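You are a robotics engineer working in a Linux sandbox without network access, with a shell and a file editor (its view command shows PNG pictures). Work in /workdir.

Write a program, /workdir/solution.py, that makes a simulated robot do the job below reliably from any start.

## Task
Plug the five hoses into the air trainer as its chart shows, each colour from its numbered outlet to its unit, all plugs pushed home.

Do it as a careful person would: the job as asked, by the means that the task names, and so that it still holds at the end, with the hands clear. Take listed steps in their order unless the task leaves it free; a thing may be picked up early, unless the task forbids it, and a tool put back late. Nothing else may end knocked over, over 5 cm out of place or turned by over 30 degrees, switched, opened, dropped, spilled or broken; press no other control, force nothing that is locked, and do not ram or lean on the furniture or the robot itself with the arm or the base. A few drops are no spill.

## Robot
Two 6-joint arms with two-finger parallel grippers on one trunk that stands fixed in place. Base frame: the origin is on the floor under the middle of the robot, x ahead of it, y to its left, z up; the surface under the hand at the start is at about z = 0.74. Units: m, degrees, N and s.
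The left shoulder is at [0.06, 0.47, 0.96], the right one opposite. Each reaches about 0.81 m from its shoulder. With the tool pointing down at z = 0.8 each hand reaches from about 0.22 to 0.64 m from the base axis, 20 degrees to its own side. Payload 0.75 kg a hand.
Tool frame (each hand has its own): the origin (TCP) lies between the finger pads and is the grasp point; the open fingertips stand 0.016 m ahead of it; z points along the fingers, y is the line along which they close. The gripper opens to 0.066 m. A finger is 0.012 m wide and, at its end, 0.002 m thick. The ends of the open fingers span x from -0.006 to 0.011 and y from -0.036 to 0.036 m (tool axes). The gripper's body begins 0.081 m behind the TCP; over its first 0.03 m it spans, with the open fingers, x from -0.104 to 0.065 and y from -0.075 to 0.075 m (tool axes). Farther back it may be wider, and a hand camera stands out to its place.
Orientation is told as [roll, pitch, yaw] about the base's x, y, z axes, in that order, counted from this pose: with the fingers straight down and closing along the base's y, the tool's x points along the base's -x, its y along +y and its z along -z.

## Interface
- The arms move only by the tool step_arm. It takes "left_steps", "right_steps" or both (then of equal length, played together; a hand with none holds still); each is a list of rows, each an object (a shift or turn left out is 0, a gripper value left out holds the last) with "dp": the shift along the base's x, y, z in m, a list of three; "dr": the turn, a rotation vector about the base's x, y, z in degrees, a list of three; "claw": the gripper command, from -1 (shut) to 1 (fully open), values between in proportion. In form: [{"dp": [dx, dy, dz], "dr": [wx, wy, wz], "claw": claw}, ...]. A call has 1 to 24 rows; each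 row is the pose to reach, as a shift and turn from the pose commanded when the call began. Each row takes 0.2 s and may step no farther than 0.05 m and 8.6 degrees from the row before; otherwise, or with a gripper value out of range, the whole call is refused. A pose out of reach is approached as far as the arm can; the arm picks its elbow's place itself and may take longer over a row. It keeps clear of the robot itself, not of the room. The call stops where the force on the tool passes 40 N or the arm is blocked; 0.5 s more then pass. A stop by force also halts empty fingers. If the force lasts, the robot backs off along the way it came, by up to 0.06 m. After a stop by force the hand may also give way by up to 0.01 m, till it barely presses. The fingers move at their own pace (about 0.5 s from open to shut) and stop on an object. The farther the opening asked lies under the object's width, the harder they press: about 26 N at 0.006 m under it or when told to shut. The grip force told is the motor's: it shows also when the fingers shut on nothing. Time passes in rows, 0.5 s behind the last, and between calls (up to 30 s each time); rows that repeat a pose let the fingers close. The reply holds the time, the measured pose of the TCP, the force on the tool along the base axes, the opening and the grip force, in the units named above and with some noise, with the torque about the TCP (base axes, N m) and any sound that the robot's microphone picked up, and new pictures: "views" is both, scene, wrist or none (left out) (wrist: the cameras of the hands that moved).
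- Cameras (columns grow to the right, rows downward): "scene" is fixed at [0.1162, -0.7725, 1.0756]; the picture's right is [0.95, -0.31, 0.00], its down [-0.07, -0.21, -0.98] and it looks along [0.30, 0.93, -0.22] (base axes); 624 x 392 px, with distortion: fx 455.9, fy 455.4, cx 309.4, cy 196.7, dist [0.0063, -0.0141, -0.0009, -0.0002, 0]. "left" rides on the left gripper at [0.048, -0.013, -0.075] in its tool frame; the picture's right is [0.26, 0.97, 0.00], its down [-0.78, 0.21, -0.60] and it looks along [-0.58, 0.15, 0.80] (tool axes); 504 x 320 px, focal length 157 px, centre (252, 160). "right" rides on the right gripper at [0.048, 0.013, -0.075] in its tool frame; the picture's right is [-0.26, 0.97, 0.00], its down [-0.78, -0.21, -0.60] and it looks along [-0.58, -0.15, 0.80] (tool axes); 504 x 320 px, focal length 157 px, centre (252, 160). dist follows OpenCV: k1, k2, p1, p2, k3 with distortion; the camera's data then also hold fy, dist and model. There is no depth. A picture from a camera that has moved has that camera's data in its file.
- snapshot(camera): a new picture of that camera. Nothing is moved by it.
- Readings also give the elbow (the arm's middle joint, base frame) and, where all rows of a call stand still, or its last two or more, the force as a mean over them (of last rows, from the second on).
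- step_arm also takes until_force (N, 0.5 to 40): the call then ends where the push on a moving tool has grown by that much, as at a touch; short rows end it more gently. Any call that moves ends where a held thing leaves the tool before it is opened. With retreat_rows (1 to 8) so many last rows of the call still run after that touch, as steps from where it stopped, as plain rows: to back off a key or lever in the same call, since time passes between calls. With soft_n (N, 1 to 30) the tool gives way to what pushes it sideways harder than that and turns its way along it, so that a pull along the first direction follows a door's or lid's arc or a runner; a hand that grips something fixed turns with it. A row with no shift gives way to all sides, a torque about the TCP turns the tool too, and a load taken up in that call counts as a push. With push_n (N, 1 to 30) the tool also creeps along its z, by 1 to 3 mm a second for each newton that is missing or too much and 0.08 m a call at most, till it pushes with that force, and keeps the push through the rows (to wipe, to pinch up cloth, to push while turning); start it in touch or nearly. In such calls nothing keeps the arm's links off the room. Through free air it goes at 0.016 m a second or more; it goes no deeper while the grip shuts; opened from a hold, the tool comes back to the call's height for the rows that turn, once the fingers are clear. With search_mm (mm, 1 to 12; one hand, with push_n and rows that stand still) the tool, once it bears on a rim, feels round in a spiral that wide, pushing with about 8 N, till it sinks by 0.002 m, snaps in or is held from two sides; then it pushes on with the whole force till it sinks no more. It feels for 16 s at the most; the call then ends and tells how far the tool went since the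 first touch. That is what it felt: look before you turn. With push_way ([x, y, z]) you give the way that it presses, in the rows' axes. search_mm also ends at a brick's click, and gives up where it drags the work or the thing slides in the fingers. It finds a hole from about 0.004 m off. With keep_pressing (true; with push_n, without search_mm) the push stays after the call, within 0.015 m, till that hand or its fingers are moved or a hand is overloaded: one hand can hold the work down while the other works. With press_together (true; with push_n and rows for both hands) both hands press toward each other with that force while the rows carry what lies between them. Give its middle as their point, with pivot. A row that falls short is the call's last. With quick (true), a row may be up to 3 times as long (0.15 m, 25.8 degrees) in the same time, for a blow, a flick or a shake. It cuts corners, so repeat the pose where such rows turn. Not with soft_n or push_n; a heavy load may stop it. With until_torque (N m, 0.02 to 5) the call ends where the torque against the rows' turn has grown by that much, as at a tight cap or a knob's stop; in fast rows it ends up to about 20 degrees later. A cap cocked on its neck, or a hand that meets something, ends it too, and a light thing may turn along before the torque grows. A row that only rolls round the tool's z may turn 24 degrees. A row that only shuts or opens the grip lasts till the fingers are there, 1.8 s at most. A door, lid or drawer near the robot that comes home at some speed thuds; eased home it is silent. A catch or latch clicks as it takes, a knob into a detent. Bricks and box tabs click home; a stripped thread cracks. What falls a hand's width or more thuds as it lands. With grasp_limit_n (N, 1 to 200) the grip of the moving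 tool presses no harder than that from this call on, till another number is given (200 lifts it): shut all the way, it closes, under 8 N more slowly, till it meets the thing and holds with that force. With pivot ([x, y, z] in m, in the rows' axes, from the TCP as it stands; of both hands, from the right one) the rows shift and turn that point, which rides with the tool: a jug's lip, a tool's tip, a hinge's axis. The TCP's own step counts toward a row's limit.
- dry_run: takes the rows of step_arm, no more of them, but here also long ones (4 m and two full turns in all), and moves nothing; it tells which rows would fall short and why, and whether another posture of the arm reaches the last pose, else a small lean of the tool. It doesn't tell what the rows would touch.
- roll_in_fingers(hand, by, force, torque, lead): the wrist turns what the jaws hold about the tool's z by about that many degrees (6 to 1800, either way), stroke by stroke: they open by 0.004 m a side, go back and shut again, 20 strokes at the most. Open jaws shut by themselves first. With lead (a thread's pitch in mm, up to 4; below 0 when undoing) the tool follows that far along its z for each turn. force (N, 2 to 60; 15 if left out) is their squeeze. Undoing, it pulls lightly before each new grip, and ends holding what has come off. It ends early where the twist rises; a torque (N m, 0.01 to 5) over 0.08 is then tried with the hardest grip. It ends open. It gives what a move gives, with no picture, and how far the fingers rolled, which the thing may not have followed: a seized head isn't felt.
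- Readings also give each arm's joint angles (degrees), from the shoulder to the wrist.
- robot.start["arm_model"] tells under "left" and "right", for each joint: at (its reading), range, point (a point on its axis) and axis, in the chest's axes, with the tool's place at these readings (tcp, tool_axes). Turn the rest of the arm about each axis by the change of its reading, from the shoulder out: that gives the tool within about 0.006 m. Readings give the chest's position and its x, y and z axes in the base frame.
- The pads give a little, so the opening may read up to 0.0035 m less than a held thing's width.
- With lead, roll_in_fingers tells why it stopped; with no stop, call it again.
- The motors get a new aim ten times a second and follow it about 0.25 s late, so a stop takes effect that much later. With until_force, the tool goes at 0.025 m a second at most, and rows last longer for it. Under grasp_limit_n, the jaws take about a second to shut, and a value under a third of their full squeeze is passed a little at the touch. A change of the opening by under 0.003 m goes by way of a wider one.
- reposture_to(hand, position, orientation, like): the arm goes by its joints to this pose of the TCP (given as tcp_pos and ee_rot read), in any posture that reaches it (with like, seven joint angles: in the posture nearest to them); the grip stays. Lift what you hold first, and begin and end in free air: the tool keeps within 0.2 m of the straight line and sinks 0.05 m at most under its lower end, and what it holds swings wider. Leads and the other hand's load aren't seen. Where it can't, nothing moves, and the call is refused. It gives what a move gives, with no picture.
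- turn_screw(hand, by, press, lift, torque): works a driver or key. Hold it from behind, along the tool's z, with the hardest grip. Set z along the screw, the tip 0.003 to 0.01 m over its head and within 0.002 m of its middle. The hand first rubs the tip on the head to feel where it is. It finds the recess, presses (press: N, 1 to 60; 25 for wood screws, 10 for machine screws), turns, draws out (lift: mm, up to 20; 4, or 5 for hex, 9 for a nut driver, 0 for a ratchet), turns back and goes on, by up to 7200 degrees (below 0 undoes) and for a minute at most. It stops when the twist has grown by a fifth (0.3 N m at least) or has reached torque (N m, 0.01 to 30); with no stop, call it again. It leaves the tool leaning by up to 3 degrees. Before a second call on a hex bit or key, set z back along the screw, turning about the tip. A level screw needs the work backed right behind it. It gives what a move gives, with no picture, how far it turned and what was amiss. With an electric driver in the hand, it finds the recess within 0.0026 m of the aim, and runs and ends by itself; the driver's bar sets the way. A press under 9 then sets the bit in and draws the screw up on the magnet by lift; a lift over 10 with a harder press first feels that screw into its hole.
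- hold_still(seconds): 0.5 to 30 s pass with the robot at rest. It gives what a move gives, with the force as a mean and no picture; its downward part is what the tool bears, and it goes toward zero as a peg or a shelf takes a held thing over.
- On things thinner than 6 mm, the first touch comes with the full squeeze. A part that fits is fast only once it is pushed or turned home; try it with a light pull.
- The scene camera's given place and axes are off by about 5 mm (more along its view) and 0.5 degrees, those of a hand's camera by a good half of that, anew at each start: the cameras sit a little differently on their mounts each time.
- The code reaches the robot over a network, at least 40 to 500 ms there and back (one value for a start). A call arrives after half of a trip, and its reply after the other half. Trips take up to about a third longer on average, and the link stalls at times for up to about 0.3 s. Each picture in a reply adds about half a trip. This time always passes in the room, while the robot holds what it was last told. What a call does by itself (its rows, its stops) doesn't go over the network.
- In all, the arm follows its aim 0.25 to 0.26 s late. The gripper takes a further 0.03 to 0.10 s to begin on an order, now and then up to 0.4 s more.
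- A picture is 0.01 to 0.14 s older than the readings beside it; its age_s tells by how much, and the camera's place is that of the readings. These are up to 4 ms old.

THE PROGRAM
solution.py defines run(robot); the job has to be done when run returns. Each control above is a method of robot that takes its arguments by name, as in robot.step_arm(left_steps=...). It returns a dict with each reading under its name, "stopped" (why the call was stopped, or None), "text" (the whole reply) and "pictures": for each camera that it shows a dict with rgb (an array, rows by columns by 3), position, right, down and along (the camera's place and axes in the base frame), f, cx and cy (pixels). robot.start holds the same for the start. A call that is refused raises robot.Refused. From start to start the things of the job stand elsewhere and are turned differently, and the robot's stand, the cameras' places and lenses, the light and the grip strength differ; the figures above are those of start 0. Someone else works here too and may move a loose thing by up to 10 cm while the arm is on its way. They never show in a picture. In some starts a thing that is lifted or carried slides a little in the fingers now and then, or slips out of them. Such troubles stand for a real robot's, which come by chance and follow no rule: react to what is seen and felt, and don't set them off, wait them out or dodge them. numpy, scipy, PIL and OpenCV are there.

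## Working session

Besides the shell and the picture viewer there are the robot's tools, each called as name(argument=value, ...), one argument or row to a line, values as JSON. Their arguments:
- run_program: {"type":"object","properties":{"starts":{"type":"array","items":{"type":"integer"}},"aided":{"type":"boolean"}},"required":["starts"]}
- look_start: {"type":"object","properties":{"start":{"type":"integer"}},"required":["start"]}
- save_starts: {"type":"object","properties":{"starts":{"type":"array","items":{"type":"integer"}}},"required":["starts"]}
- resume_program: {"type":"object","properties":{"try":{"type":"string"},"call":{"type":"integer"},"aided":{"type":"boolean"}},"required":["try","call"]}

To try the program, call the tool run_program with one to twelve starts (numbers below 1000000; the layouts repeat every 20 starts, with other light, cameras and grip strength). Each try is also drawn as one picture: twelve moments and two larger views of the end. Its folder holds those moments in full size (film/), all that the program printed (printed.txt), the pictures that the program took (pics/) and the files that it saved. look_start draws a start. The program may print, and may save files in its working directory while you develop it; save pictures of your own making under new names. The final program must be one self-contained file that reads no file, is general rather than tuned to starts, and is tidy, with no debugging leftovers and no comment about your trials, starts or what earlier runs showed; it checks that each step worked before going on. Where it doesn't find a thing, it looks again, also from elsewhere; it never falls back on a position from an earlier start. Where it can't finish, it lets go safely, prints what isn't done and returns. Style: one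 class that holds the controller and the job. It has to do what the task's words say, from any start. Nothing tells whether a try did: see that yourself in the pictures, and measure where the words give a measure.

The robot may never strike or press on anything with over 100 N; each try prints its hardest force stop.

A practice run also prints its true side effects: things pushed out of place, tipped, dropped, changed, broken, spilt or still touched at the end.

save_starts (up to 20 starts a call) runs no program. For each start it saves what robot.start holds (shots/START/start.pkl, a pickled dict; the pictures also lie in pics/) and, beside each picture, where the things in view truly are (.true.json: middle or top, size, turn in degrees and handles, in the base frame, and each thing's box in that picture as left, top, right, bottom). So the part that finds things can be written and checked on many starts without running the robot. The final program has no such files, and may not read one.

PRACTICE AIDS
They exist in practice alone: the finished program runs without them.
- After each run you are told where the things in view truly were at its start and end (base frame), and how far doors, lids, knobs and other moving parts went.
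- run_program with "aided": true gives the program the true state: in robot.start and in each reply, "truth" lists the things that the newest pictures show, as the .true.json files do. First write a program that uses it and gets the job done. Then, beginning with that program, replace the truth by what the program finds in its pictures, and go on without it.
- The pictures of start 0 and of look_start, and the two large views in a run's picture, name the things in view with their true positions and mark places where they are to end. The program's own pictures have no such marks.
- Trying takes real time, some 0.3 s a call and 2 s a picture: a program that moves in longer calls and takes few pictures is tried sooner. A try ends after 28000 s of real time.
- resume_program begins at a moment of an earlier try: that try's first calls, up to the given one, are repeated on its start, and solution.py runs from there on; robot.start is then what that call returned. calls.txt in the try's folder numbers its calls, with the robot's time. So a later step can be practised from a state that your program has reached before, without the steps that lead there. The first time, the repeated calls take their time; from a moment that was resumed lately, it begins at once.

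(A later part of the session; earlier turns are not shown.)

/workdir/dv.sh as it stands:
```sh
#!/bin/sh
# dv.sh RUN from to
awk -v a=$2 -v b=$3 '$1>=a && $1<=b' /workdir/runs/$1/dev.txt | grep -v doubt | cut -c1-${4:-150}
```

View /workdir/tmp/m.png

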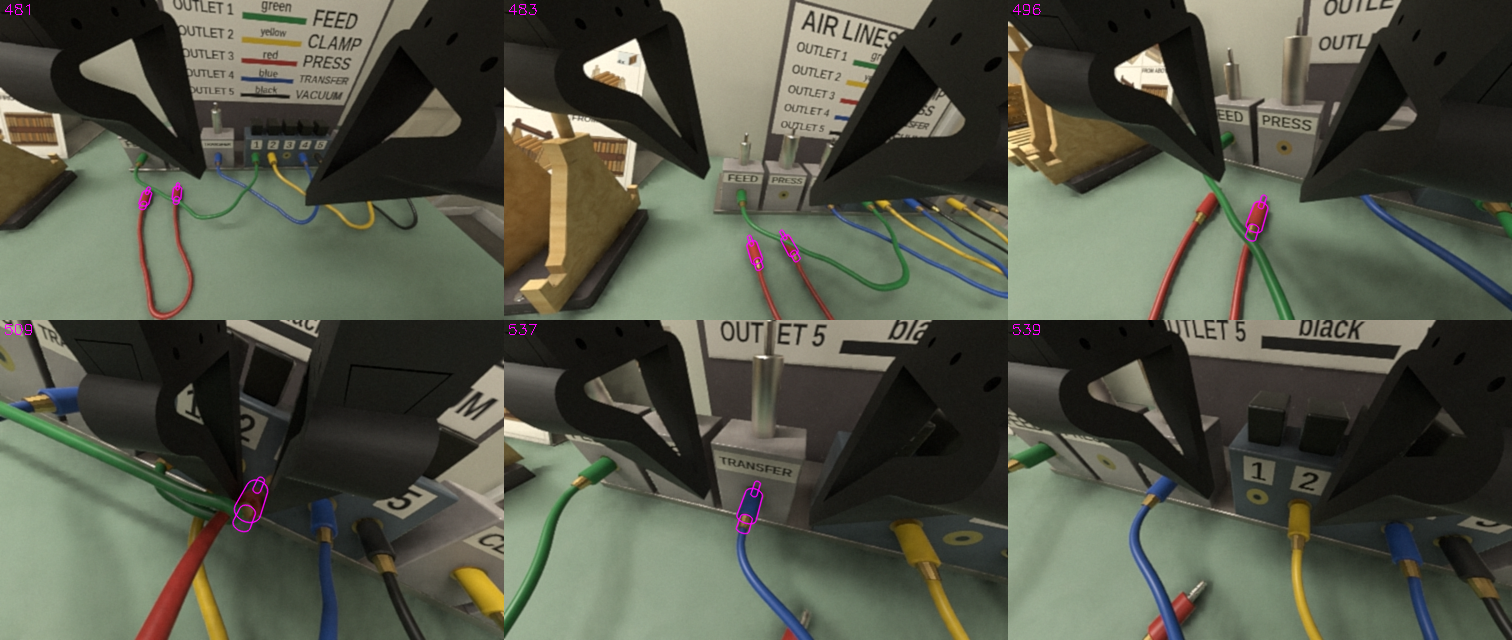

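```bash
cd /workdir && sh dv.sh 023_start63 468 675 150 | grep -vE "  at |push|survey|again"; python pl2.py 023 63:510:1 63:555:1 63:595:1 63:634:1 63:670:1 64:455:1 64:512:5 64:700:5| cut -c1-100
```

```text
470   red 5 (-147.0 268.9 8.0 h-10 p3) score 0.78 drawback 0.0 snag 0 left t20 o0.030 sNone cost 4.3
470 TAKE red 5 None left
473 refined (-148.3 268.3 7.7 h-6 p1) true(-148.0 268.2 7.0 h-6 p0)
473   grip 26 0.03 None cost 4.1 [-153.85  268.92   19.37]
479   closed 0.0134
483 lay (-180.0 71.3 11.5 h-29 p-0)
504   red 1 (-202.1 213.4 8.0 h21 p-3) score 0.86 drawback 1.5 snag 0 left t33 o0.030 s1 cost 0.7
504 TAKE red 1 1 left
508 refined (-203.8 214.5 7.4 h18 p-0) true(-203.9 215.4 8.0 h17 p0)
508   grip 33 0.03 1 cost 0.3 [-210.29  212.37   19.06]
513   closed 0.0134
520 hold 0.0134 (-38.3 226.5 48.2 h-0 p0) (-38.8 226.3 48.1 h0 p-2) true(-38.0 227.0 47.1 h0 p1)
522   aimed (0, 0) [-2.18 -0.04 -0.58] [-2.9  3.9  1.7]
537 seat 1 red 0.57 (-12.2 227.8 47.9 h-0 p0) true(-12.0 228.0 47.0 h0 p2)
553   swap red 5 [5]
553   red 5 (-67.1 86.5 9.6 h-63 p10) score 0.37 drawback -16.0 snag 10 left t20 o0.021 sNone cost 16.6
553   tug red left at [-152.64  143.27   16.67] by [-92.39  38.27 -57.  ] cost 11.7
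560 seek red [-0.07  0.09  0.  ]
560   swap red 5 [5]
560   red 5 (-64.1 87.4 8.3 h-71 p5) score 0.53 drawback -16.0 snag 11 left t20 o0.021 sNone cost 14.5
560   tug red left at [-158.34  143.73   16.67] by [-69.29  28.7  -57.  ] cost 13.9
560 TAKE red 5 tug left
563   grip 0 0.02 [-0.07  0.03  0.    0.    0.   -1.  ] cost 13.9 [-157.57  142.41   16.67]
569   closed 0.005
591   swap red 5 [5]
591   red 5 (-40.8 99.9 12.3 h-45 p-5) score 0.38 drawback -16.0 snag 12 left t26 o0.030 sNone cost 7.9
591   tug red left at [-150.74  128.7    16.19] by [-70.71  70.71 -57.  ] cost 23.2
598 seek red [-0.04  0.1   0.  ]
598   swap red 5 [5]
598   red 5 (-39.8 99.8 11.7 h-45 p1) score 0.47 drawback -16.0 snag 11 left t26 o0.025 sNone cost 8.6
598   tug red left at [-144.26  132.51   16.3 ] by [-88.39  88.39 -57.  ] cost 19.1
598 TAKE red 5 None left
601 refined (-38.8 101.3 7.7 h-45 p-5) true(-39.4 101.4 8.2 h-46 p-3)
601   grip 26 0.021 None cost 8.8 [-43.41 103.8   19.54]
607   closed 0.0134
611 lay (-180.0 71.3 11.5 h-27 p-0)
613 TROUBLE the left hand was stopped: stopped in row 7 (left hand): the arm was blocked; the commanded pose is now the measured one
634   swap red 5 [5]
634   red 5 (-101.3 96.8 57.7 h-90 p51) score 0.53 drawback -16.0 snag 9 left t10 o0.030 sNone cost 7.5
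634   tug red left at [-172.43  146.95   16.67] by [-69.29  28.7  -57.  ] cost 12.8
634 TAKE red 5 None left
637 refined (-101.5 95.6 57.3 h-93 p52) true(-101.9 95.2 57.4 h-38 p54)
637   grip 10 0.03 None cost 7.6 [-101.01  103.94   64.3 ]
643   closed 0.0137
647 lay (-200.0 91.3 11.5 h-23 p0)
669   red 5 (-188.8 72.1 43.6 h-149 p-6) score 0.83 drawback -16.0 snag 0 right t10 o0.030 s5 cost 1.2
669 TAKE red 5 5 right
673 not located
673 refined (-188.4 72.3 41.8 h-154 p-10) true(-189.2 71.9 42.3 h19 p-5)
673   grip 10 0.03 5 cost 1.1 [-187.47   72.79   52.05]
63:510:1 3.8s 0.1s ('red', 1, 'left', 'cost 0.7', 1, '(-203 214 8 h25)', False)
63:555:1 3.3s 1.1s ('red', 5, 'left', 'cost 11.6', 'tug', '(-67 87 9 h-62)', array([-0.09,  0.04, -1
63:595:1 3.3s 0.9s ('red', 5, 'left', 'cost 6.1', None, '(-41 100 12 h-45)', False)
63:634:1 3.3s 0.7s ('red', 5, 'left', 'cost 9.2', 'tug', '(-101 97 58 h-91)', array([-0.07,  0.  , -
63:670:1 2.9s 0.3s ('red', 5, 'right', 'cost 1.3', 5, '(-189 72 43 h-148)', False)
64:455:1 4.1s 0.5s ('blue', 6, 'right', 'cost 0.0', 6, '(-231 16 9 h156)', False)
64:512:5 3.3s 0.4s ('blue', 2, 'right', 'cost 19.3', 'tug', '(-51 -19 9 h40)', array([ 0.  ,  0.07, 
64:700:5 3.1s 0.7s ('blue', 2, 'left', 'cost 1.6', 2, '(-134 13 11 h46)', False)
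```

View /workdir/tmp/m.png

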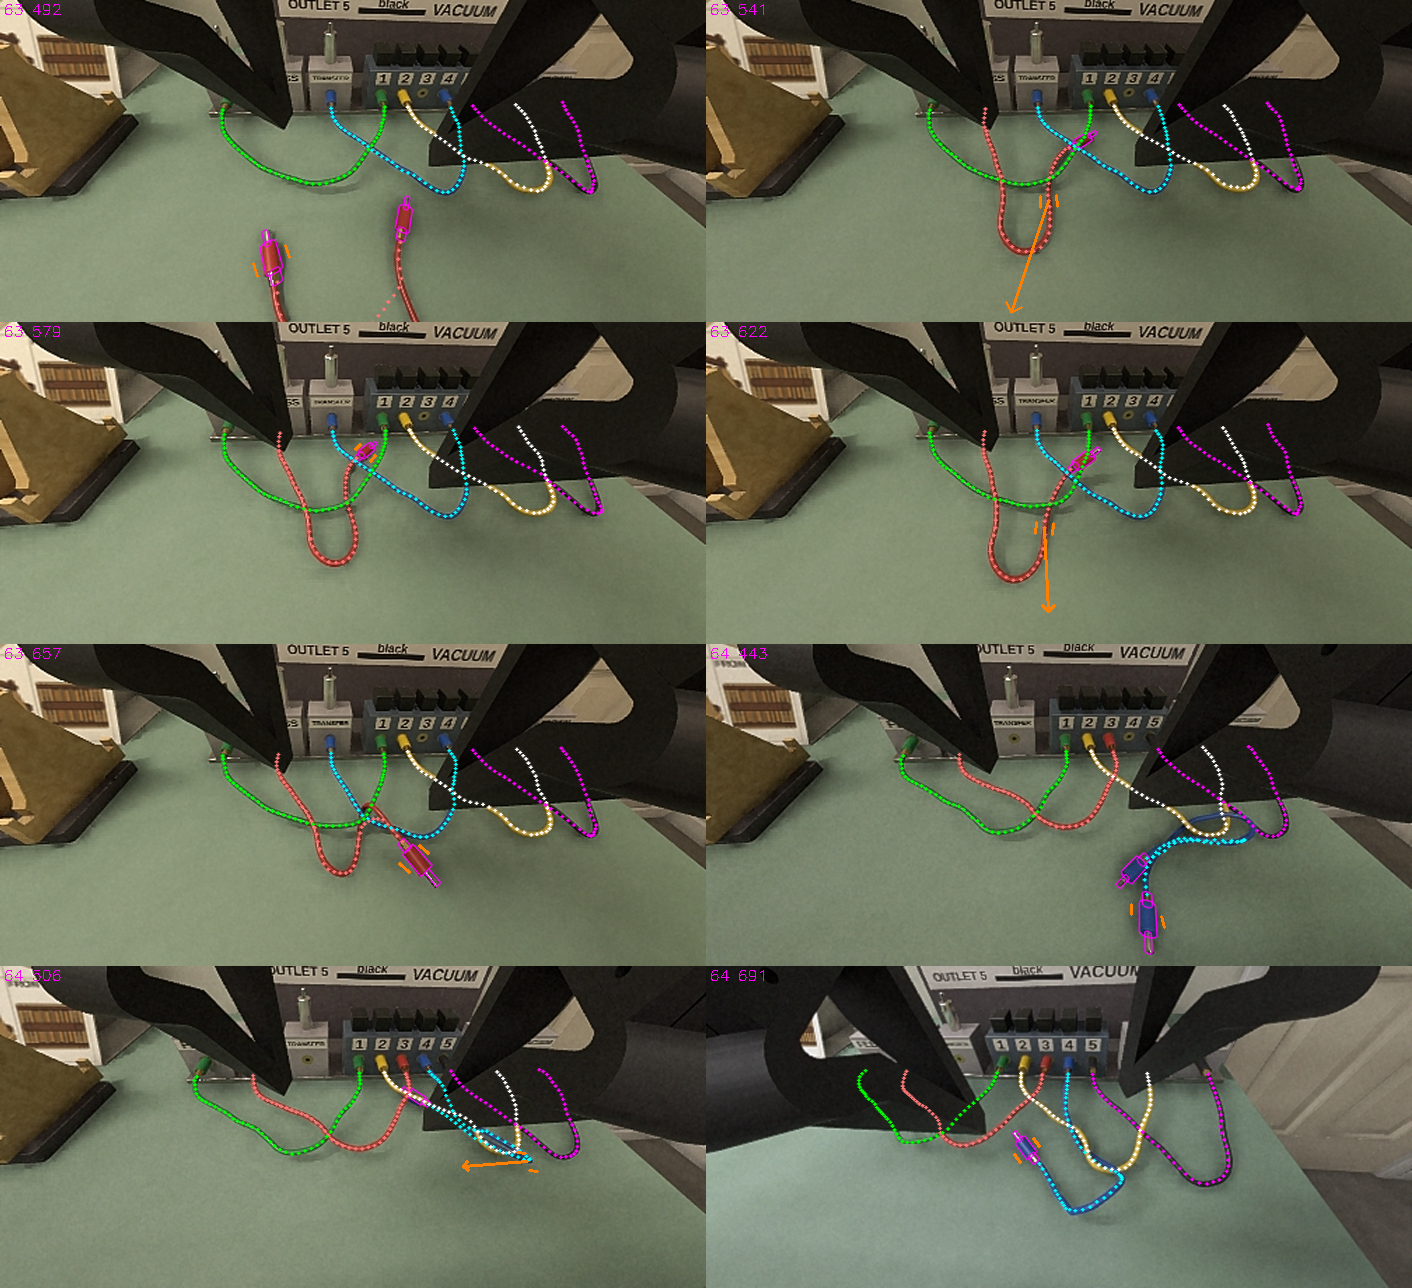

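```bash
cd /workdir && wc -l src/*.py && cat src/00_head.py src/50_plan.py
```

```text
  105 src/00_head.py
  128 src/10_geom.py
  155 src/20_loc.py
   96 src/25_gp.py
  102 src/30_move.py
  118 src/35_start.py
   54 src/40_see.py
  138 src/42_trace.py
   52 src/45_plugfit.py
  362 src/50_plan.py
  389 src/60_job.py
 1699 total
"""Plug five hoses into the air trainer as its chart shows.

All planning is done in the trainer's frame: the origin lies on the table under
the middle outlet, x points into the sockets, y to the left and z up (metres).
Each hand camera locates itself against the trainer's printed features, which
corrects the arm's own, rather rough, pose readings.
"""
from collections import defaultdict
from contextlib import suppress
from itertools import combinations, permutations, product
from types import SimpleNamespace as Record

import cv2
import numpy as np
from scipy import ndimage
from scipy.optimize import linear_sum_assignment
from scipy.spatial.transform import Rotation


class HosePlugger:
    """The controller and the job."""

    HANDS = ("left", "right")

    # The trainer. Sockets are listed from left to right.
    SOCKET_Y = np.array([302.9, 227.9, 152.95, 72, 36, 0, -36, -72, -152, -232]) / 1000
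    SOCKET_Z = 0.048
    OUTLETS = (3, 4, 5, 6, 7)
    UNITS = (0, 1, 2, 8, 9)
    CHART_X = 0.1163
    CHART_ROWS_Z = 0.2822 - 0.03518 * np.arange(5)

    # A plug as cylinders (from, to, radius) along its x: hose end, ferrule, body and pin.
    PLUG = np.array([[-25, -22, 3.2], [-22, -12, 4.6], [-12, 12, 7.5], [12, 26, 2.7]]) / 1000
    TIP = np.array([0.026, 0.0, 0.0])
    PIN_LENGTH = 0.014
    REST_Z = 0.0075
    TAIL = np.array([-0.022, 0.0, 0.0])
    HOSE_LENGTH = 0.345
    HOSE_STEP = 0.0075

    # The space over the table as a grid of cells, and the x and y at which the table ends.
    CORNER = np.array([-0.3, -0.36, 0.0015])
    CELL = 0.003
    CELLS = (100, 266, 30)
    TABLE_EDGE = -0.3

    # Middle and half range of log(red / green), log(blue / green) and log(brightness),
    # all counted from the table's colour in the same picture.
    MATERIALS = {
        "red": ((1.0, 0.0, -0.6), (0.55, 0.25, 1.6)),
        "green": ((-0.55, -0.38, -0.5), (0.45, 0.36, 1.7)),
        "blue": ((-0.28, 0.66, -0.5), (0.25, 0.38, 1.6)),
        "yellow": ((0.3, -1.08, -0.2), (0.15, 0.48, 1.5)),
        "black": ((0.14, 0.06, -1.1), (0.1, 0.17, 0.95)),
        "brass": ((0.27, -0.33, 0.0), (0.17, 0.3, 1.3)),
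        "steel": ((0.14, 0.03, 0.1), (0.09, 0.17, 0.75)),
        "table": ((0.0, 0.0, -0.2), (0.07, 0.09, 1.5)),
    }
    COLOURS = ("red", "green", "blue", "yellow", "black")
    SEEN = 0.25

    # One finger as three convex parts (mm, tool axes, y counted from its pad).
    FINGER = (
        [[7.9, 0.8, 18.5], [-1.35, 0.1, 15.8], [-27.5, 7.45, -56.1], [18.75, 24.8, -35.7]],
        [[24.85, 16.5, -43.5], [26.4, 26.2, -44.5], [27.9, 26.2, -49.7], [26.0, 27.1, -54.7],
         [21.5, 27.1, -58.9], [20.0, 20.0, -37.85], [-29.2, 8.2, -57.5]],
        [[19.1, 27.2, -59.0], [18.8, 27.5, -82.2], [-18.5, 7.8, -59.3], [-19.4, 8.1, -96.1]],
    )
    # The gripper's body as boxes (lower and upper corner, tool axes).
    PALM = np.array([[[-30, -75, -111], [30, 75, -81]], [[-104, -30, -140], [-30, 30, -81]],
                     [[30, -40, -110], [70, 40, -62]]]) / 1000
    FULL_OPENING = 0.066
    TOOL_DOWN = np.diag([-1.0, 1.0, -1.0])
    JOINTS = [0, 1, 3, 4, 5, 6]
    STIFFNESS = np.array([70.0, 250.0, 300.0, 85.0, 130.0, 15.0])

    # Where the pads pinch a plug (tool axes), and the TCP's height while it carries one.
    PINCH = np.array([0.003, 0.0, 0.0118])
    CARRY_Z = 0.088
    APPROACH = 0.065
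    DETOUR = 4.0
    TUG = 7.0
    FIRM = 0.01305
    BUMP = 25
    ROUNDS = 36

    def __init__(self, robot):
        self.robot = robot
        self.random = np.random.default_rng(0)
        self.edges = self.trainer_edges()
        self.cells = (np.indices(self.CELLS).transpose(1, 2, 3, 0) * self.CELL + self.CORNER).astype(np.float32)
        self.base = self.frame(np.eye(3), [-0.52, 0.0, -0.74])
        self.arms = [self.make_arm(hand) for hand in self.HANDS]
        self.chart = None
        self.views = []
        self.plugs = []
        self.hoses = {}
        self.plugged = {}
        self.unchecked = {}
        self.home = {}
        self.tried = defaultdict(list)
        self.working = self.arms[0]
        self.troubles = (RuntimeError, ValueError, robot.Refused)
        self.socket_strains = {}

    # ----------------------------------------------------------------- planning

    def fixtures(self):
        """Boxes (lower and upper corner) round what the hands must keep clear of."""
        boxes = [[[0, -0.276, 0], [0.12, 0.345, 0.095]],
                 [[0.01, -0.095, 0], [0.12, 0.095, 0.125]],
                 [[0.11, -0.18, 0], [0.13, 0.245, 0.35]],
                 [[-0.13, 0.445, 0], [0.2, 0.8, 0.18]],
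                 [[-0.3, 0.475, 0], [0.2, 0.8, 0.03]],
                 self.carry(self.base, [[-1, -1, 0], [0.2, 1, 0.83]])]
        boxes += [[[0.012, y - 0.018, 0], [0.045, y + 0.018, 0.165]] for y in self.SOCKET_Y[list(self.UNITS)]]
        return np.array(boxes)

    def clearance(self, pose, opening):
        """The least distance from the gripper to the fixtures, and from its body to the hoses."""
        grid = np.mgrid[0:1:6j, 0:1:7j, 0:1:3j].reshape(3, -1).T
        palm = self.carry(pose, np.vstack([low + grid * (high - low) for low, high in self.PALM]))
        corners = np.vstack(self.FINGER) / 1000 + [0, opening / 2, 0]
        corners = np.vstack([corners, (corners + corners[0]) / 2])
        points = np.vstack([palm, self.carry(pose, np.vstack([corners, corners * [1, -1, 1]]))])[:, None]
        boxes = self.fixtures()
        gaps = np.maximum(np.maximum(boxes[:, 0] - points, points - boxes[:, 1]), 0)
        over_hoses = palm[:, 2] - np.interp(palm[:, 0], [-0.13, -0.07], [0.015, 0.055])
        return min(np.linalg.norm(gaps, axis=2).min(), over_hoses.min())

    def strain(self, arm, pose):
        """How awkward a pose is for an arm; infinite if it can't be taken."""
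        gap = self.clearance(pose, 0.03)
        joints = self.posture_for(arm, pose) if gap > 0.002 else None
        if joints is None:
            return np.inf
        shoulder, elbow, roll, wrist, spin = np.abs(np.degrees(joints[1:]))
        excess = [(shoulder - 60) / 5, (60 - elbow) / 18, (roll - 80) / 30, (24 - wrist) / 8,
                  (spin - 155) / 12, (0.01 - gap) / 0.008]
        return np.sum(np.maximum(excess, 0) ** 2)

    def hold_for(self, tilt, along=0.0):
        """A plug's pose in the tool's frame when the fingers take it with this tilt."""
        turn = self.attitude(tilt).T
        return self.frame(turn, self.PINCH + (0.003 - along) * turn[:, 0])

    def tool_for(self, plug_pose, hold, lean, pitch=0.0):
        """The tool's pose that has a held plug at this pose, leaning sideways round it and pitched about its tip."""
        turn = Rotation.from_euler("yx", [pitch, lean], degrees=True).as_matrix()
        return plug_pose @ self.frame(turn, self.TIP - turn @ self.TIP) @ np.linalg.inv(hold)

    def socket_pose(self, socket, depth=PIN_LENGTH):
        """The pose of a plug whose tip is this deep in a socket."""
        return self.frame(np.eye(3), np.array([depth, self.SOCKET_Y[socket], self.SOCKET_Z]) - self.TIP)

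    def easiest_angles(self, arm, plug_pose, hold, leans=(-16, 0, 16), pitches=(0,)):
        """The least strain with which an arm has a held plug at a pose, and the lean and pitch for it."""
        return min((self.strain(arm, self.tool_for(plug_pose, hold, lean, pitch))
                    + 0.3 * (lean / max(leans)) ** 2 + (pitch / 4) ** 2, (lean, pitch))
                   for lean, pitch in product(leans, pitches))

    def socket_angles(self, arm, socket, hold, pitches=(0, -3, 3, -6, 6)):
        pose = self.socket_pose(socket, self.PIN_LENGTH + 0.001)
        return self.easiest_angles(arm, pose, hold, range(-24, 25, 8), pitches)

    def socket_strain(self, arm, socket, tilt):
        key = arm.name, socket, tilt
        if key not in self.socket_strains:
            self.socket_strains[key] = self.socket_angles(arm, socket, self.hold_for(tilt), [0])[0]
        return self.socket_strains[key]

    def arm_for(self, y):
        """The arm on whose side a place lies."""
        return max(self.arms, key=lambda arm: arm.side * (y - self.base[1, 3]))

    def plug_balls(self, pose, give):
        """Balls (x, y, z, radius and how far they may be pushed) that stand for a plug."""
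        spots = np.array([[-18, 0, 0, 4.6], [-6, 0, 0, 7.5], [0, 0, 0, 7.5], [6, 0, 0, 7.5], [22, 0, 0, 3]]) / 1000
        return np.c_[self.carry(pose, spots[:, :3]), spots[:, 3], np.full(len(spots), give)]

    def obstacles(self, plug, spared=slice(0)):
        """Balls for the other plugs and for the hoses, less a stretch of the plug's own."""
        balls = [self.plug_balls(self.socket_pose(socket), 0.0003) for socket in self.plugged]
        balls += [self.plug_balls(other.pose, 0.008) for other in self.plugs if other is not plug]
        own = np.delete(plug.hose, spared, 0)[np.delete(plug.seen, spared)]
        for colour, hose in self.hoses.items():
            points = own if colour == plug.colour else hose
            free = np.linalg.norm(points[:, None] - self.anchors(colour), axis=2).min(1, initial=1)
            give = np.interp(free, [0, 0.02, 0.06], [0.0005, 0.003, 0.015])
            balls.append(np.c_[points, np.full(len(points), self.PLUG[0, 2]), give])
        return np.vstack(balls)

    def anchors(self, colour):
        """The points at which seated plugs hold a hose."""
        return np.reshape([self.carry(self.socket_pose(socket), self.TAIL)
                           for socket in self.chart[colour] if socket in self.plugged], (-1, 3))

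    def loops(self):
        """The hoses that are plugged in at both ends."""
        return [hose for colour, hose in self.hoses.items() if len(self.anchors(colour)) == 2]

    @staticmethod
    def inside(loop, points):
        """How far points lie, seen from above, within a loop that stands out from the trainer."""
        outline = np.vstack([loop[:, :2], loop[[-1, 0], :2] + [1, 0]]).astype(np.float32)
        return np.array([cv2.pointPolygonTest(outline, point, True) for point in points[:, :2].tolist()])

    def course(self, plug, height):
        """A hose's line from socket to socket, with the ways along which its plugs are carried at some height."""
        def way(socket, pose):
            nose = self.carry(pose, [0.001, 0, 0])
            return np.array([[0, self.SOCKET_Y[socket], height], [*nose[:2], height], pose[:3, 3]])

        other = sum(self.chart[plug.colour]) - plug.socket
        return plug.colour, np.vstack([way(plug.socket, plug.pose), plug.hose, way(other, plug.twin)[::-1]])

    def tangle(self, colour, line, other_colour, other_line):
        """How one course crosses another, seen from above.

        It is wound if the two would end up twisted round each other, and threaded if its hose lies both
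        over and under the other one. The places where it passes under are counted along the hose.
        """
        steps, others = np.diff(line, axis=0)[:, None], np.diff(other_line, axis=0)
        turns = np.cross(steps, others)[..., 2] + 1e-15
        shares = [np.cross(other_line[:-1] - line[:-1, None], step)[..., 2] / turns for step in (others, steps)]
        twist, over, under = 0, [], []
        for at in zip(*np.nonzero(np.all(np.floor(shares) == 0, 0))):
            x, y, z = line[at[0]] + shares[0][at] * steps[at[0], 0]
            other_z = other_line[at[1], 2] + shares[1][at] * others[at[1], 2]
            top = np.array([[x, y, max(z, other_z, 0.0095)]])
            above = (self.shown(colour, top) - self.shown(other_colour, top))[0] + 20 * (z - other_z)
            twist += np.sign(above * turns[at])
            if top[0, 2] < self.CARRY_Z:
                (over if above > 0 else under).append(max(at[0] - 2, 1))
        return Record(wound=abs(twist) > 1, threaded=bool(over and under), over=over, under=under)

    def tangles(self, plug):
        """How a plug's course crosses each of the loops."""
        return [self.tangle(*self.course(plug, 1), colour, np.vstack([hose[0] * [0, 1, 1], hose, hose[-1] * [0, 1, 1]]))
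                for colour, hose in self.hoses.items() if len(self.anchors(colour)) == 2]

    def snag(self, plug):
        """The last point of a plug's end of the hose that runs under a loop round which it would be wound; else 0."""
        reach = len(plug.hose) * (1 if len(self.anchors(plug.colour)) else 0.55)
        return max((index for tangle in self.tangles(plug) if tangle.wound
                    for index in tangle.under if index < reach), default=0)

    @staticmethod
    def hindrance(pose, opening, balls):
        """How much the fingers would catch or push aside on coming down to a pose."""
        x, y, z = ((balls[:, :3] - pose[:3, 3]) @ pose[:3, :3]).T
        radius, give = balls[:, 3:].T
        height = np.maximum(0.017 - z, 0)
        inside = np.array([x + 0.003, 0.009 - x, opening / 2 + 0.002 - np.abs(y)]) + radius
        caught = np.clip((inside.min(0) + 0.003) / 0.006, 0, 1) ** 2
        pushed = np.maximum((inside + np.outer([0.36, 0.28, 0.44], height)).min(0) + 0.001, 0) / give
        reached = np.clip((0.017 - z + radius) / 0.004, 0, 1)
        return 11 * (caught * reached).max() + (pushed * reached).max()

    def lying(self, plug):
        """Where to aim for a plug: rather too low and too level than otherwise."""
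        x, y, z = plug.pose[:3, 3]
        return self.plug_pose([x, y, max(z - 0.002, self.REST_Z)], self.unit(plug.pose[:3, 0] * [1, 1, 0.5]))

    def best_grip(self, grips, arms, extra):
        """The cheapest grip, with the arm for it; extra(arm, grip) is a further cost."""
        best, strains = Record(cost=28.0, arm=None), {}
        for grip in sorted(grips, key=lambda grip: grip.cost):
            for arm in arms:
                if grip.cost < best.cost and arm.side * (grip.pose[1, 3] - self.base[1, 3]) > -0.13:
                    cost, key = grip.cost + extra(arm, grip), (arm.name, grip.pose.tobytes())
                    if cost < best.cost and key not in strains:
                        strains[key] = self.strain(arm, grip.pose)
                        if strains[key] < np.inf:
                            strains[key] += 0.2 * self.strain(arm, self.backed(grip.pose, self.APPROACH))
                    if cost + strains.get(key, 0) < best.cost:
                        best = Record(**{**vars(grip), "arm": arm, "cost": cost + strains[key]})
        return best if best.arm else None

    def plan_grip(self, plug, arms):
        """The best grip on a plug; its socket is None if that hand can only bring it nearer."""
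        balls, lying, grips = self.obstacles(plug), self.lying(plug), []
        for tilt, lean, along in product((26, 20, 33, 40, 10, -5, -20), range(-14, 15, 7), (0, -0.003, 0.003)):
            pose = self.tool_for(lying, self.hold_for(tilt, along), lean)
            cost, opening = min((self.hindrance(pose, opening, balls) + 60 * (0.03 - opening), opening)
                                for opening in (0.03, 0.025, 0.021))
            cost += 0.03 * abs(tilt - 26) + 1.5 * (lean / 14) ** 2 + 150 * abs(along)
            grips.append(Record(plug=plug, pose=pose, opening=opening, tilt=tilt, cost=cost, pull=None))

        def onward(arm, grip):
            strain = self.socket_strain(arm, plug.socket, grip.tilt)
            return strain if strain < detour - 1.5 else detour

        detour = self.DETOUR + np.clip(len(self.tried[plug.colour]) - 1, 0, 3)
        grip = self.best_grip(grips, arms, onward)
        if grip:
            grip.socket = plug.socket if onward(grip.arm, grip) < detour else None
        return grip

    @staticmethod
    def outside(points, low, high):
        """How far points lie, seen from above, outside a rectangle."""
        return np.abs(points[:, :2] - np.clip(points[:, :2], low, high)).sum(1)

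    def awkwardness(self, plug, centres):
        """What speaks against a plug lying at each of these places until it is taken."""
        balls = self.obstacles(plug, slice(36))
        gaps = np.linalg.norm(centres[:, None, :2] - balls[:, :2], axis=2).min(1)
        costs = 4 * np.clip((0.04 - gaps) / 0.03, 0, 1) + 80 * self.outside(centres, [-0.22, -0.25], [-0.12, 0.35])
        if not len(self.anchors(plug.colour)):
            # A loose hose slides along as a whole.
            costs += 30 * self.outside(centres + (plug.twin - plug.pose)[:3, 3], [-0.22, -0.25], [0, 0.35])
        return costs + 6 * sum(self.inside(loop, centres) > 0 for loop in self.loops())

    def plan_pull(self, plug, index):
        """The best way to pull at one point of a plug's hose: its cost, and the shift and turn.

        A hose whose other end is seated springs back, so it is swung about its bend and farther than need be.
        """
        point, centre, behind = plug.hose[index], plug.pose[:3, 3], index * self.HOSE_STEP
        anchors = self.anchors(plug.colour)
        headings, lengths, turns = np.array(list(product(
            np.pi * np.arange(0.25, 1.8, 0.125), (0.05, 0.075, 0.1, 0.125, 0.15)[len(anchors):],
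            (-1, -0.5, 0, 0.5, 1) if len(anchors) else (0,)))).T
        pulls = np.c_[self.direction(headings, 0 * headings) * lengths[:, None], np.outer(turns, [0, 0, 1])]
        ends, swings = point + pulls[:, :3], Rotation.from_rotvec(pulls[:, 3:] * (1 - 3 * behind))
        moves = ends + swings.apply(centre - point) - centre
        centres = centre + moves * (1 - 0.5 * behind)
        costs = 8 * lengths + 0.3 * np.abs(turns) + 2 * (not len(anchors))
        tracks = (point + np.linspace(0, 1, 9)[:, None, None] * pulls[:, :3])[..., None, :2]
        for anchor in anchors:
            radii = np.linalg.norm(tracks - plug.hose[len(plug.hose) // 2, :2], axis=3)[..., 0] + 0.01
            costs += 10 * np.maximum(0.7 - radii.min(0) / radii[0], 0)
            side = np.sign(self.SOCKET_Y[plug.socket] - anchor[1])
            reach = centre + moves - self.unit(moves) * min(0.01 + 0.45 * behind, 0.055) - anchor
            centres = anchor + reach * np.minimum(0.19 / np.linalg.norm(reach, axis=1), 1)[:, None]
            costs += (20 * np.maximum(centres[:, 0] + 0.185, 0) + 20 * np.maximum(0.09 - side * reach[:, 1], 0)
                      + 1.5 * (1 - swings.apply(plug.pose[:3, 0]) @ self.direction(1.4 * side, 0)))
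        costs += self.awkwardness(plug, centres) + 500 * self.outside(ends, [-0.25, -0.28], [-0.08, 0.38])
        for earlier in self.tried[plug.colour]:
            if earlier.pull is not None:
                costs += 4 * np.maximum(self.unit(pulls[:, :3]) @ self.unit(earlier.pull[:3]) - 0.7, 0)
        for colour, hose in self.hoses.items():
            span = np.linalg.norm(ends[:, None] - self.anchors(colour), axis=2).sum(1)
            points = plug.hose[max(index + 12, 32):] if colour == plug.colour else hose
            met = np.linalg.norm(tracks - points[:, :2], axis=3).min((0, 2), initial=1) < 0.012
            if colour == plug.colour:
                costs += 3 * met + 200 * np.maximum(span + behind + 0.04 - self.HOSE_LENGTH, 0)
            else:
                costs += met * (0.7 + 200 * np.maximum(span + 0.04 - self.HOSE_LENGTH, 0))
        return costs.min(), pulls[costs.argmin()]

    def plan_tug(self, plug, arms):
        """The best grip on the hose of a plug that can't be taken, to draw it into the open."""
        grips, snag, shown = [], self.snag(plug), self.shown(plug.colour, plug.hose)
        for index in range(2, 30):
            x, y, z = plug.hose[index]
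            if shown[index] * plug.seen[index] < self.SEEN or z > 0.05 or min(x, y) < self.TABLE_EDGE + 0.01:
                continue
            pull_cost, pull = self.plan_pull(plug, index)
            pull_cost += self.TUG - shown[index] + 0.05 * index + 6 * (index < snag + 2)
            balls = self.obstacles(plug, slice(index - 2, index + 3))
            axis = self.unit((plug.hose[index - 2] - plug.hose[index + 2]) * [1, 1, 0])
            for way, tilt, lean in product((axis, -axis), (30, 15, 0, -15), (-8, 0, 8)):
                if way[0] > -0.4:
                    lying = self.plug_pose([x, y, max(z - 0.005, 0.0045)], way)
                    pose = self.tool_for(lying, self.hold_for(tilt, 0.003), lean)
                    cost = (pull_cost + self.hindrance(pose, 0.02, balls) + self.bad_luck(plug, pose)
                            + 0.02 * abs(tilt - 15) + 0.15 * abs(lean))
                    grips += [Record(plug=plug, pose=pose, opening=0.02, cost=cost + untilt,
                                     pull=pull + np.r_[0, 0, 0, untilt * pose[:3, 1]]) for untilt in (0, 0.5)]
        return self.best_grip(grips, arms, lambda arm, grip: self.strain(arm, self.nudged(grip.pose, grip.pull)))

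    def bad_luck(self, plug, pose):
        """A cost for the grips that have already been tried on this hose near a pose."""
        return 3 * sum(np.linalg.norm((grip.pose - pose)[:3, 3]) < 0.015 for grip in self.tried[plug.colour])

    def assign_socket(self, plug):
        """Of two free sockets give a plug the one that leaves its hose untwisted, unless that knots it to a loop."""
        free = [socket for socket in self.chart[plug.colour] if socket not in self.plugged]
        plug.socket = free[0 if self.area(plug.hose[plug.seen]) > 0 else -1]
        if any(tangle.wound and tangle.threaded for tangle in self.tangles(plug)):
            self.log("  swap", plug.colour, plug.socket, free)
            plug.socket = free[0] + free[-1] - plug.socket

    def landing(self, plug):
        """Where a loose hose's other end comes to lie if this one is plugged in first, and how bad that is.

        It stays in the open if the hose's bend leans to this end, and this end is drawn outwards;
        else it slides up to the trainer.
        """
        outward, goal = 1 if plug.socket == self.chart[plug.colour][0] else -1, self.SOCKET_Y[plug.socket]
        bend, spread = plug.hose[len(plug.hose) // 2], outward * (goal - plug.pose[1, 3])
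        leans = outward * sum((bend - end[:3, 3]) @ end[:3, 1] for end in (plug.pose, plug.twin)) > 0
        x = max(0.55 * plug.pose[0, 3] - 0.4 * spread - 0.03, -0.15) if leans else -0.045
        return np.array([[x, goal - 0.115 * outward]]), 4 * (not leans) + np.interp(spread, [-0.06, 0, 0.06], [9, 2, 0])

    def harm(self, colour, plug):
        """How much the hose of one colour, going first, would sweep over a loose plug or come to hang in its way."""
        left, right = self.SOCKET_Y[self.chart[colour]]
        loop = np.array([[-0.06, left], [-0.14, (left + right) / 2], [-0.14, right + 0.03], [-0.06, right]])
        (x, y), (landing, cost) = plug.pose[:2, 3], self.landing(plug)
        first = min((other for other in self.plugs if other.colour == colour), key=lambda other: other.pose[1, 3])
        start, tangle = first.pose[1, 3], self.tangle(*self.course(first, 1), *self.course(plug, 2))
        return (np.interp(self.inside(loop, np.array([[x, y]]))[0], [-0.02, 0.005], [0, 4])
                + np.interp(min(abs(y - left), abs(y - right)), [0.02, 0.04], [4, 0]) * (x > -0.075)
                + max(4 - cost, 0) * (self.inside(loop, landing)[0] > 0)
                + 3 * (right + 0.06 < y < start) + (y < start) + 6 * (tangle.wound and tangle.threaded))

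    def drawbacks(self):
        """For each loose plug, what speaks against plugging it in before the others.

        A hose that is begun is finished at once. One that is threaded through a loop comes next, beginning with
        the end that lies on top. Otherwise the order of the hoses that does the least harm is followed, each
        hose being begun with the end that leaves the other one in the open.
        """
        colours = sorted({plug.colour for plug in self.plugs})
        harms = {(first, later): sum(self.harm(first, plug) for plug in self.plugs if plug.colour == later)
                 for first, later in permutations(colours, 2)}
        orders = {order: sum(map(harms.get, combinations(order, 2))) for order in permutations(colours)}
        for plug in self.plugs:
            landing, cost = self.landing(plug)
            harm = min(harm for order, harm in orders.items() if order[0] == plug.colour) - min(orders.values())
            cost += 2.5 * harm + 4 * any(self.inside(loop, landing)[0] > 0 for loop in self.loops())
            for tangle in self.tangles(plug):
                if tangle.threaded:
                    cost = 8.0 if tangle.under[0] < tangle.over[0] else -8.0
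            yield -16.0 if len(self.anchors(plug.colour)) else cost

    def choose(self):
        """The grip to take next, on a plug or on its hose; None if there is none."""
        best, least = None, np.inf
        for plug in self.plugs:
            self.assign_socket(plug)
        for drawback, plug in sorted(zip(self.drawbacks(), self.plugs), key=lambda pair: pair[0]):
            rank = drawback + 2 * (1 - plug.score)
            if plug.score and rank < least:
                grip = self.plan_grip(plug, self.arms)
                self.log(" ", plug.colour, plug.socket, self.show(plug.pose), "score %.2f drawback %.1f snag %d" % (plug.score, drawback, self.snag(plug)), grip and "%s t%d o%.3f s%s cost %.1f" % (grip.arm.name, grip.tilt, grip.opening, grip.socket, grip.cost))
                cost = grip and rank + grip.cost + self.bad_luck(plug, grip.pose) + 9 * bool(self.snag(plug))
                if grip and cost < least:
                    best, least = grip, cost
            rank += len(self.tried[plug.colour])
            if rank + self.TUG < least:
                grip = self.plan_tug(plug, self.arms)
                self.log("  tug", plug.colour, grip and "%s at %s by %s cost %.1f" % (grip.arm.name, grip.pose[:3, 3] * 1000, grip.pull[[0, 1, 5]] * [1000, 1000, 57], grip.cost))
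                if grip and rank + grip.cost < least:
                    best, least = grip, rank + grip.cost
        return best

    def resting_place(self, grip, hold):
        """The tool's pose for laying a plug down so that the hand nearest to its socket can take it well."""
        plug, taker = grip.plug, self.arm_for(self.SOCKET_Y[grip.plug.socket])
        middle = self.tool(grip.arm)[1, 3] if taker is grip.arm else self.base[1, 3] + 0.025 * taker.side
        centres = np.mgrid[-0.2:-0.09:0.02, -0.06:0.061:0.02, 0:1].reshape(3, -1).T + [0, middle, self.REST_Z]
        spans = np.linalg.norm(centres[:, None] - self.anchors(plug.colour), axis=2).sum(1)
        costs = (self.awkwardness(plug, centres) + np.abs(centres[:, :2] - [-0.14, middle]) @ [5, 10]
                 + 100 * np.maximum(spans - 0.25, 0))
        places = []
        for index in np.argsort(costs)[:25]:
            heading = np.clip(3 * (centres[index, 1] - plug.twin[1, 3]), -0.5, 0.5)
            pose = self.plug_pose(centres[index], self.direction(heading, 0))
            strain, angles = self.easiest_angles(grip.arm, pose, hold)
            strain += min(self.easiest_angles(taker, pose, self.hold_for(33))[0], 9)
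            places.append((costs[index] + strain, self.tool_for(pose, hold, *angles)))
        return min(places, key=lambda place: place[0])[1]
```

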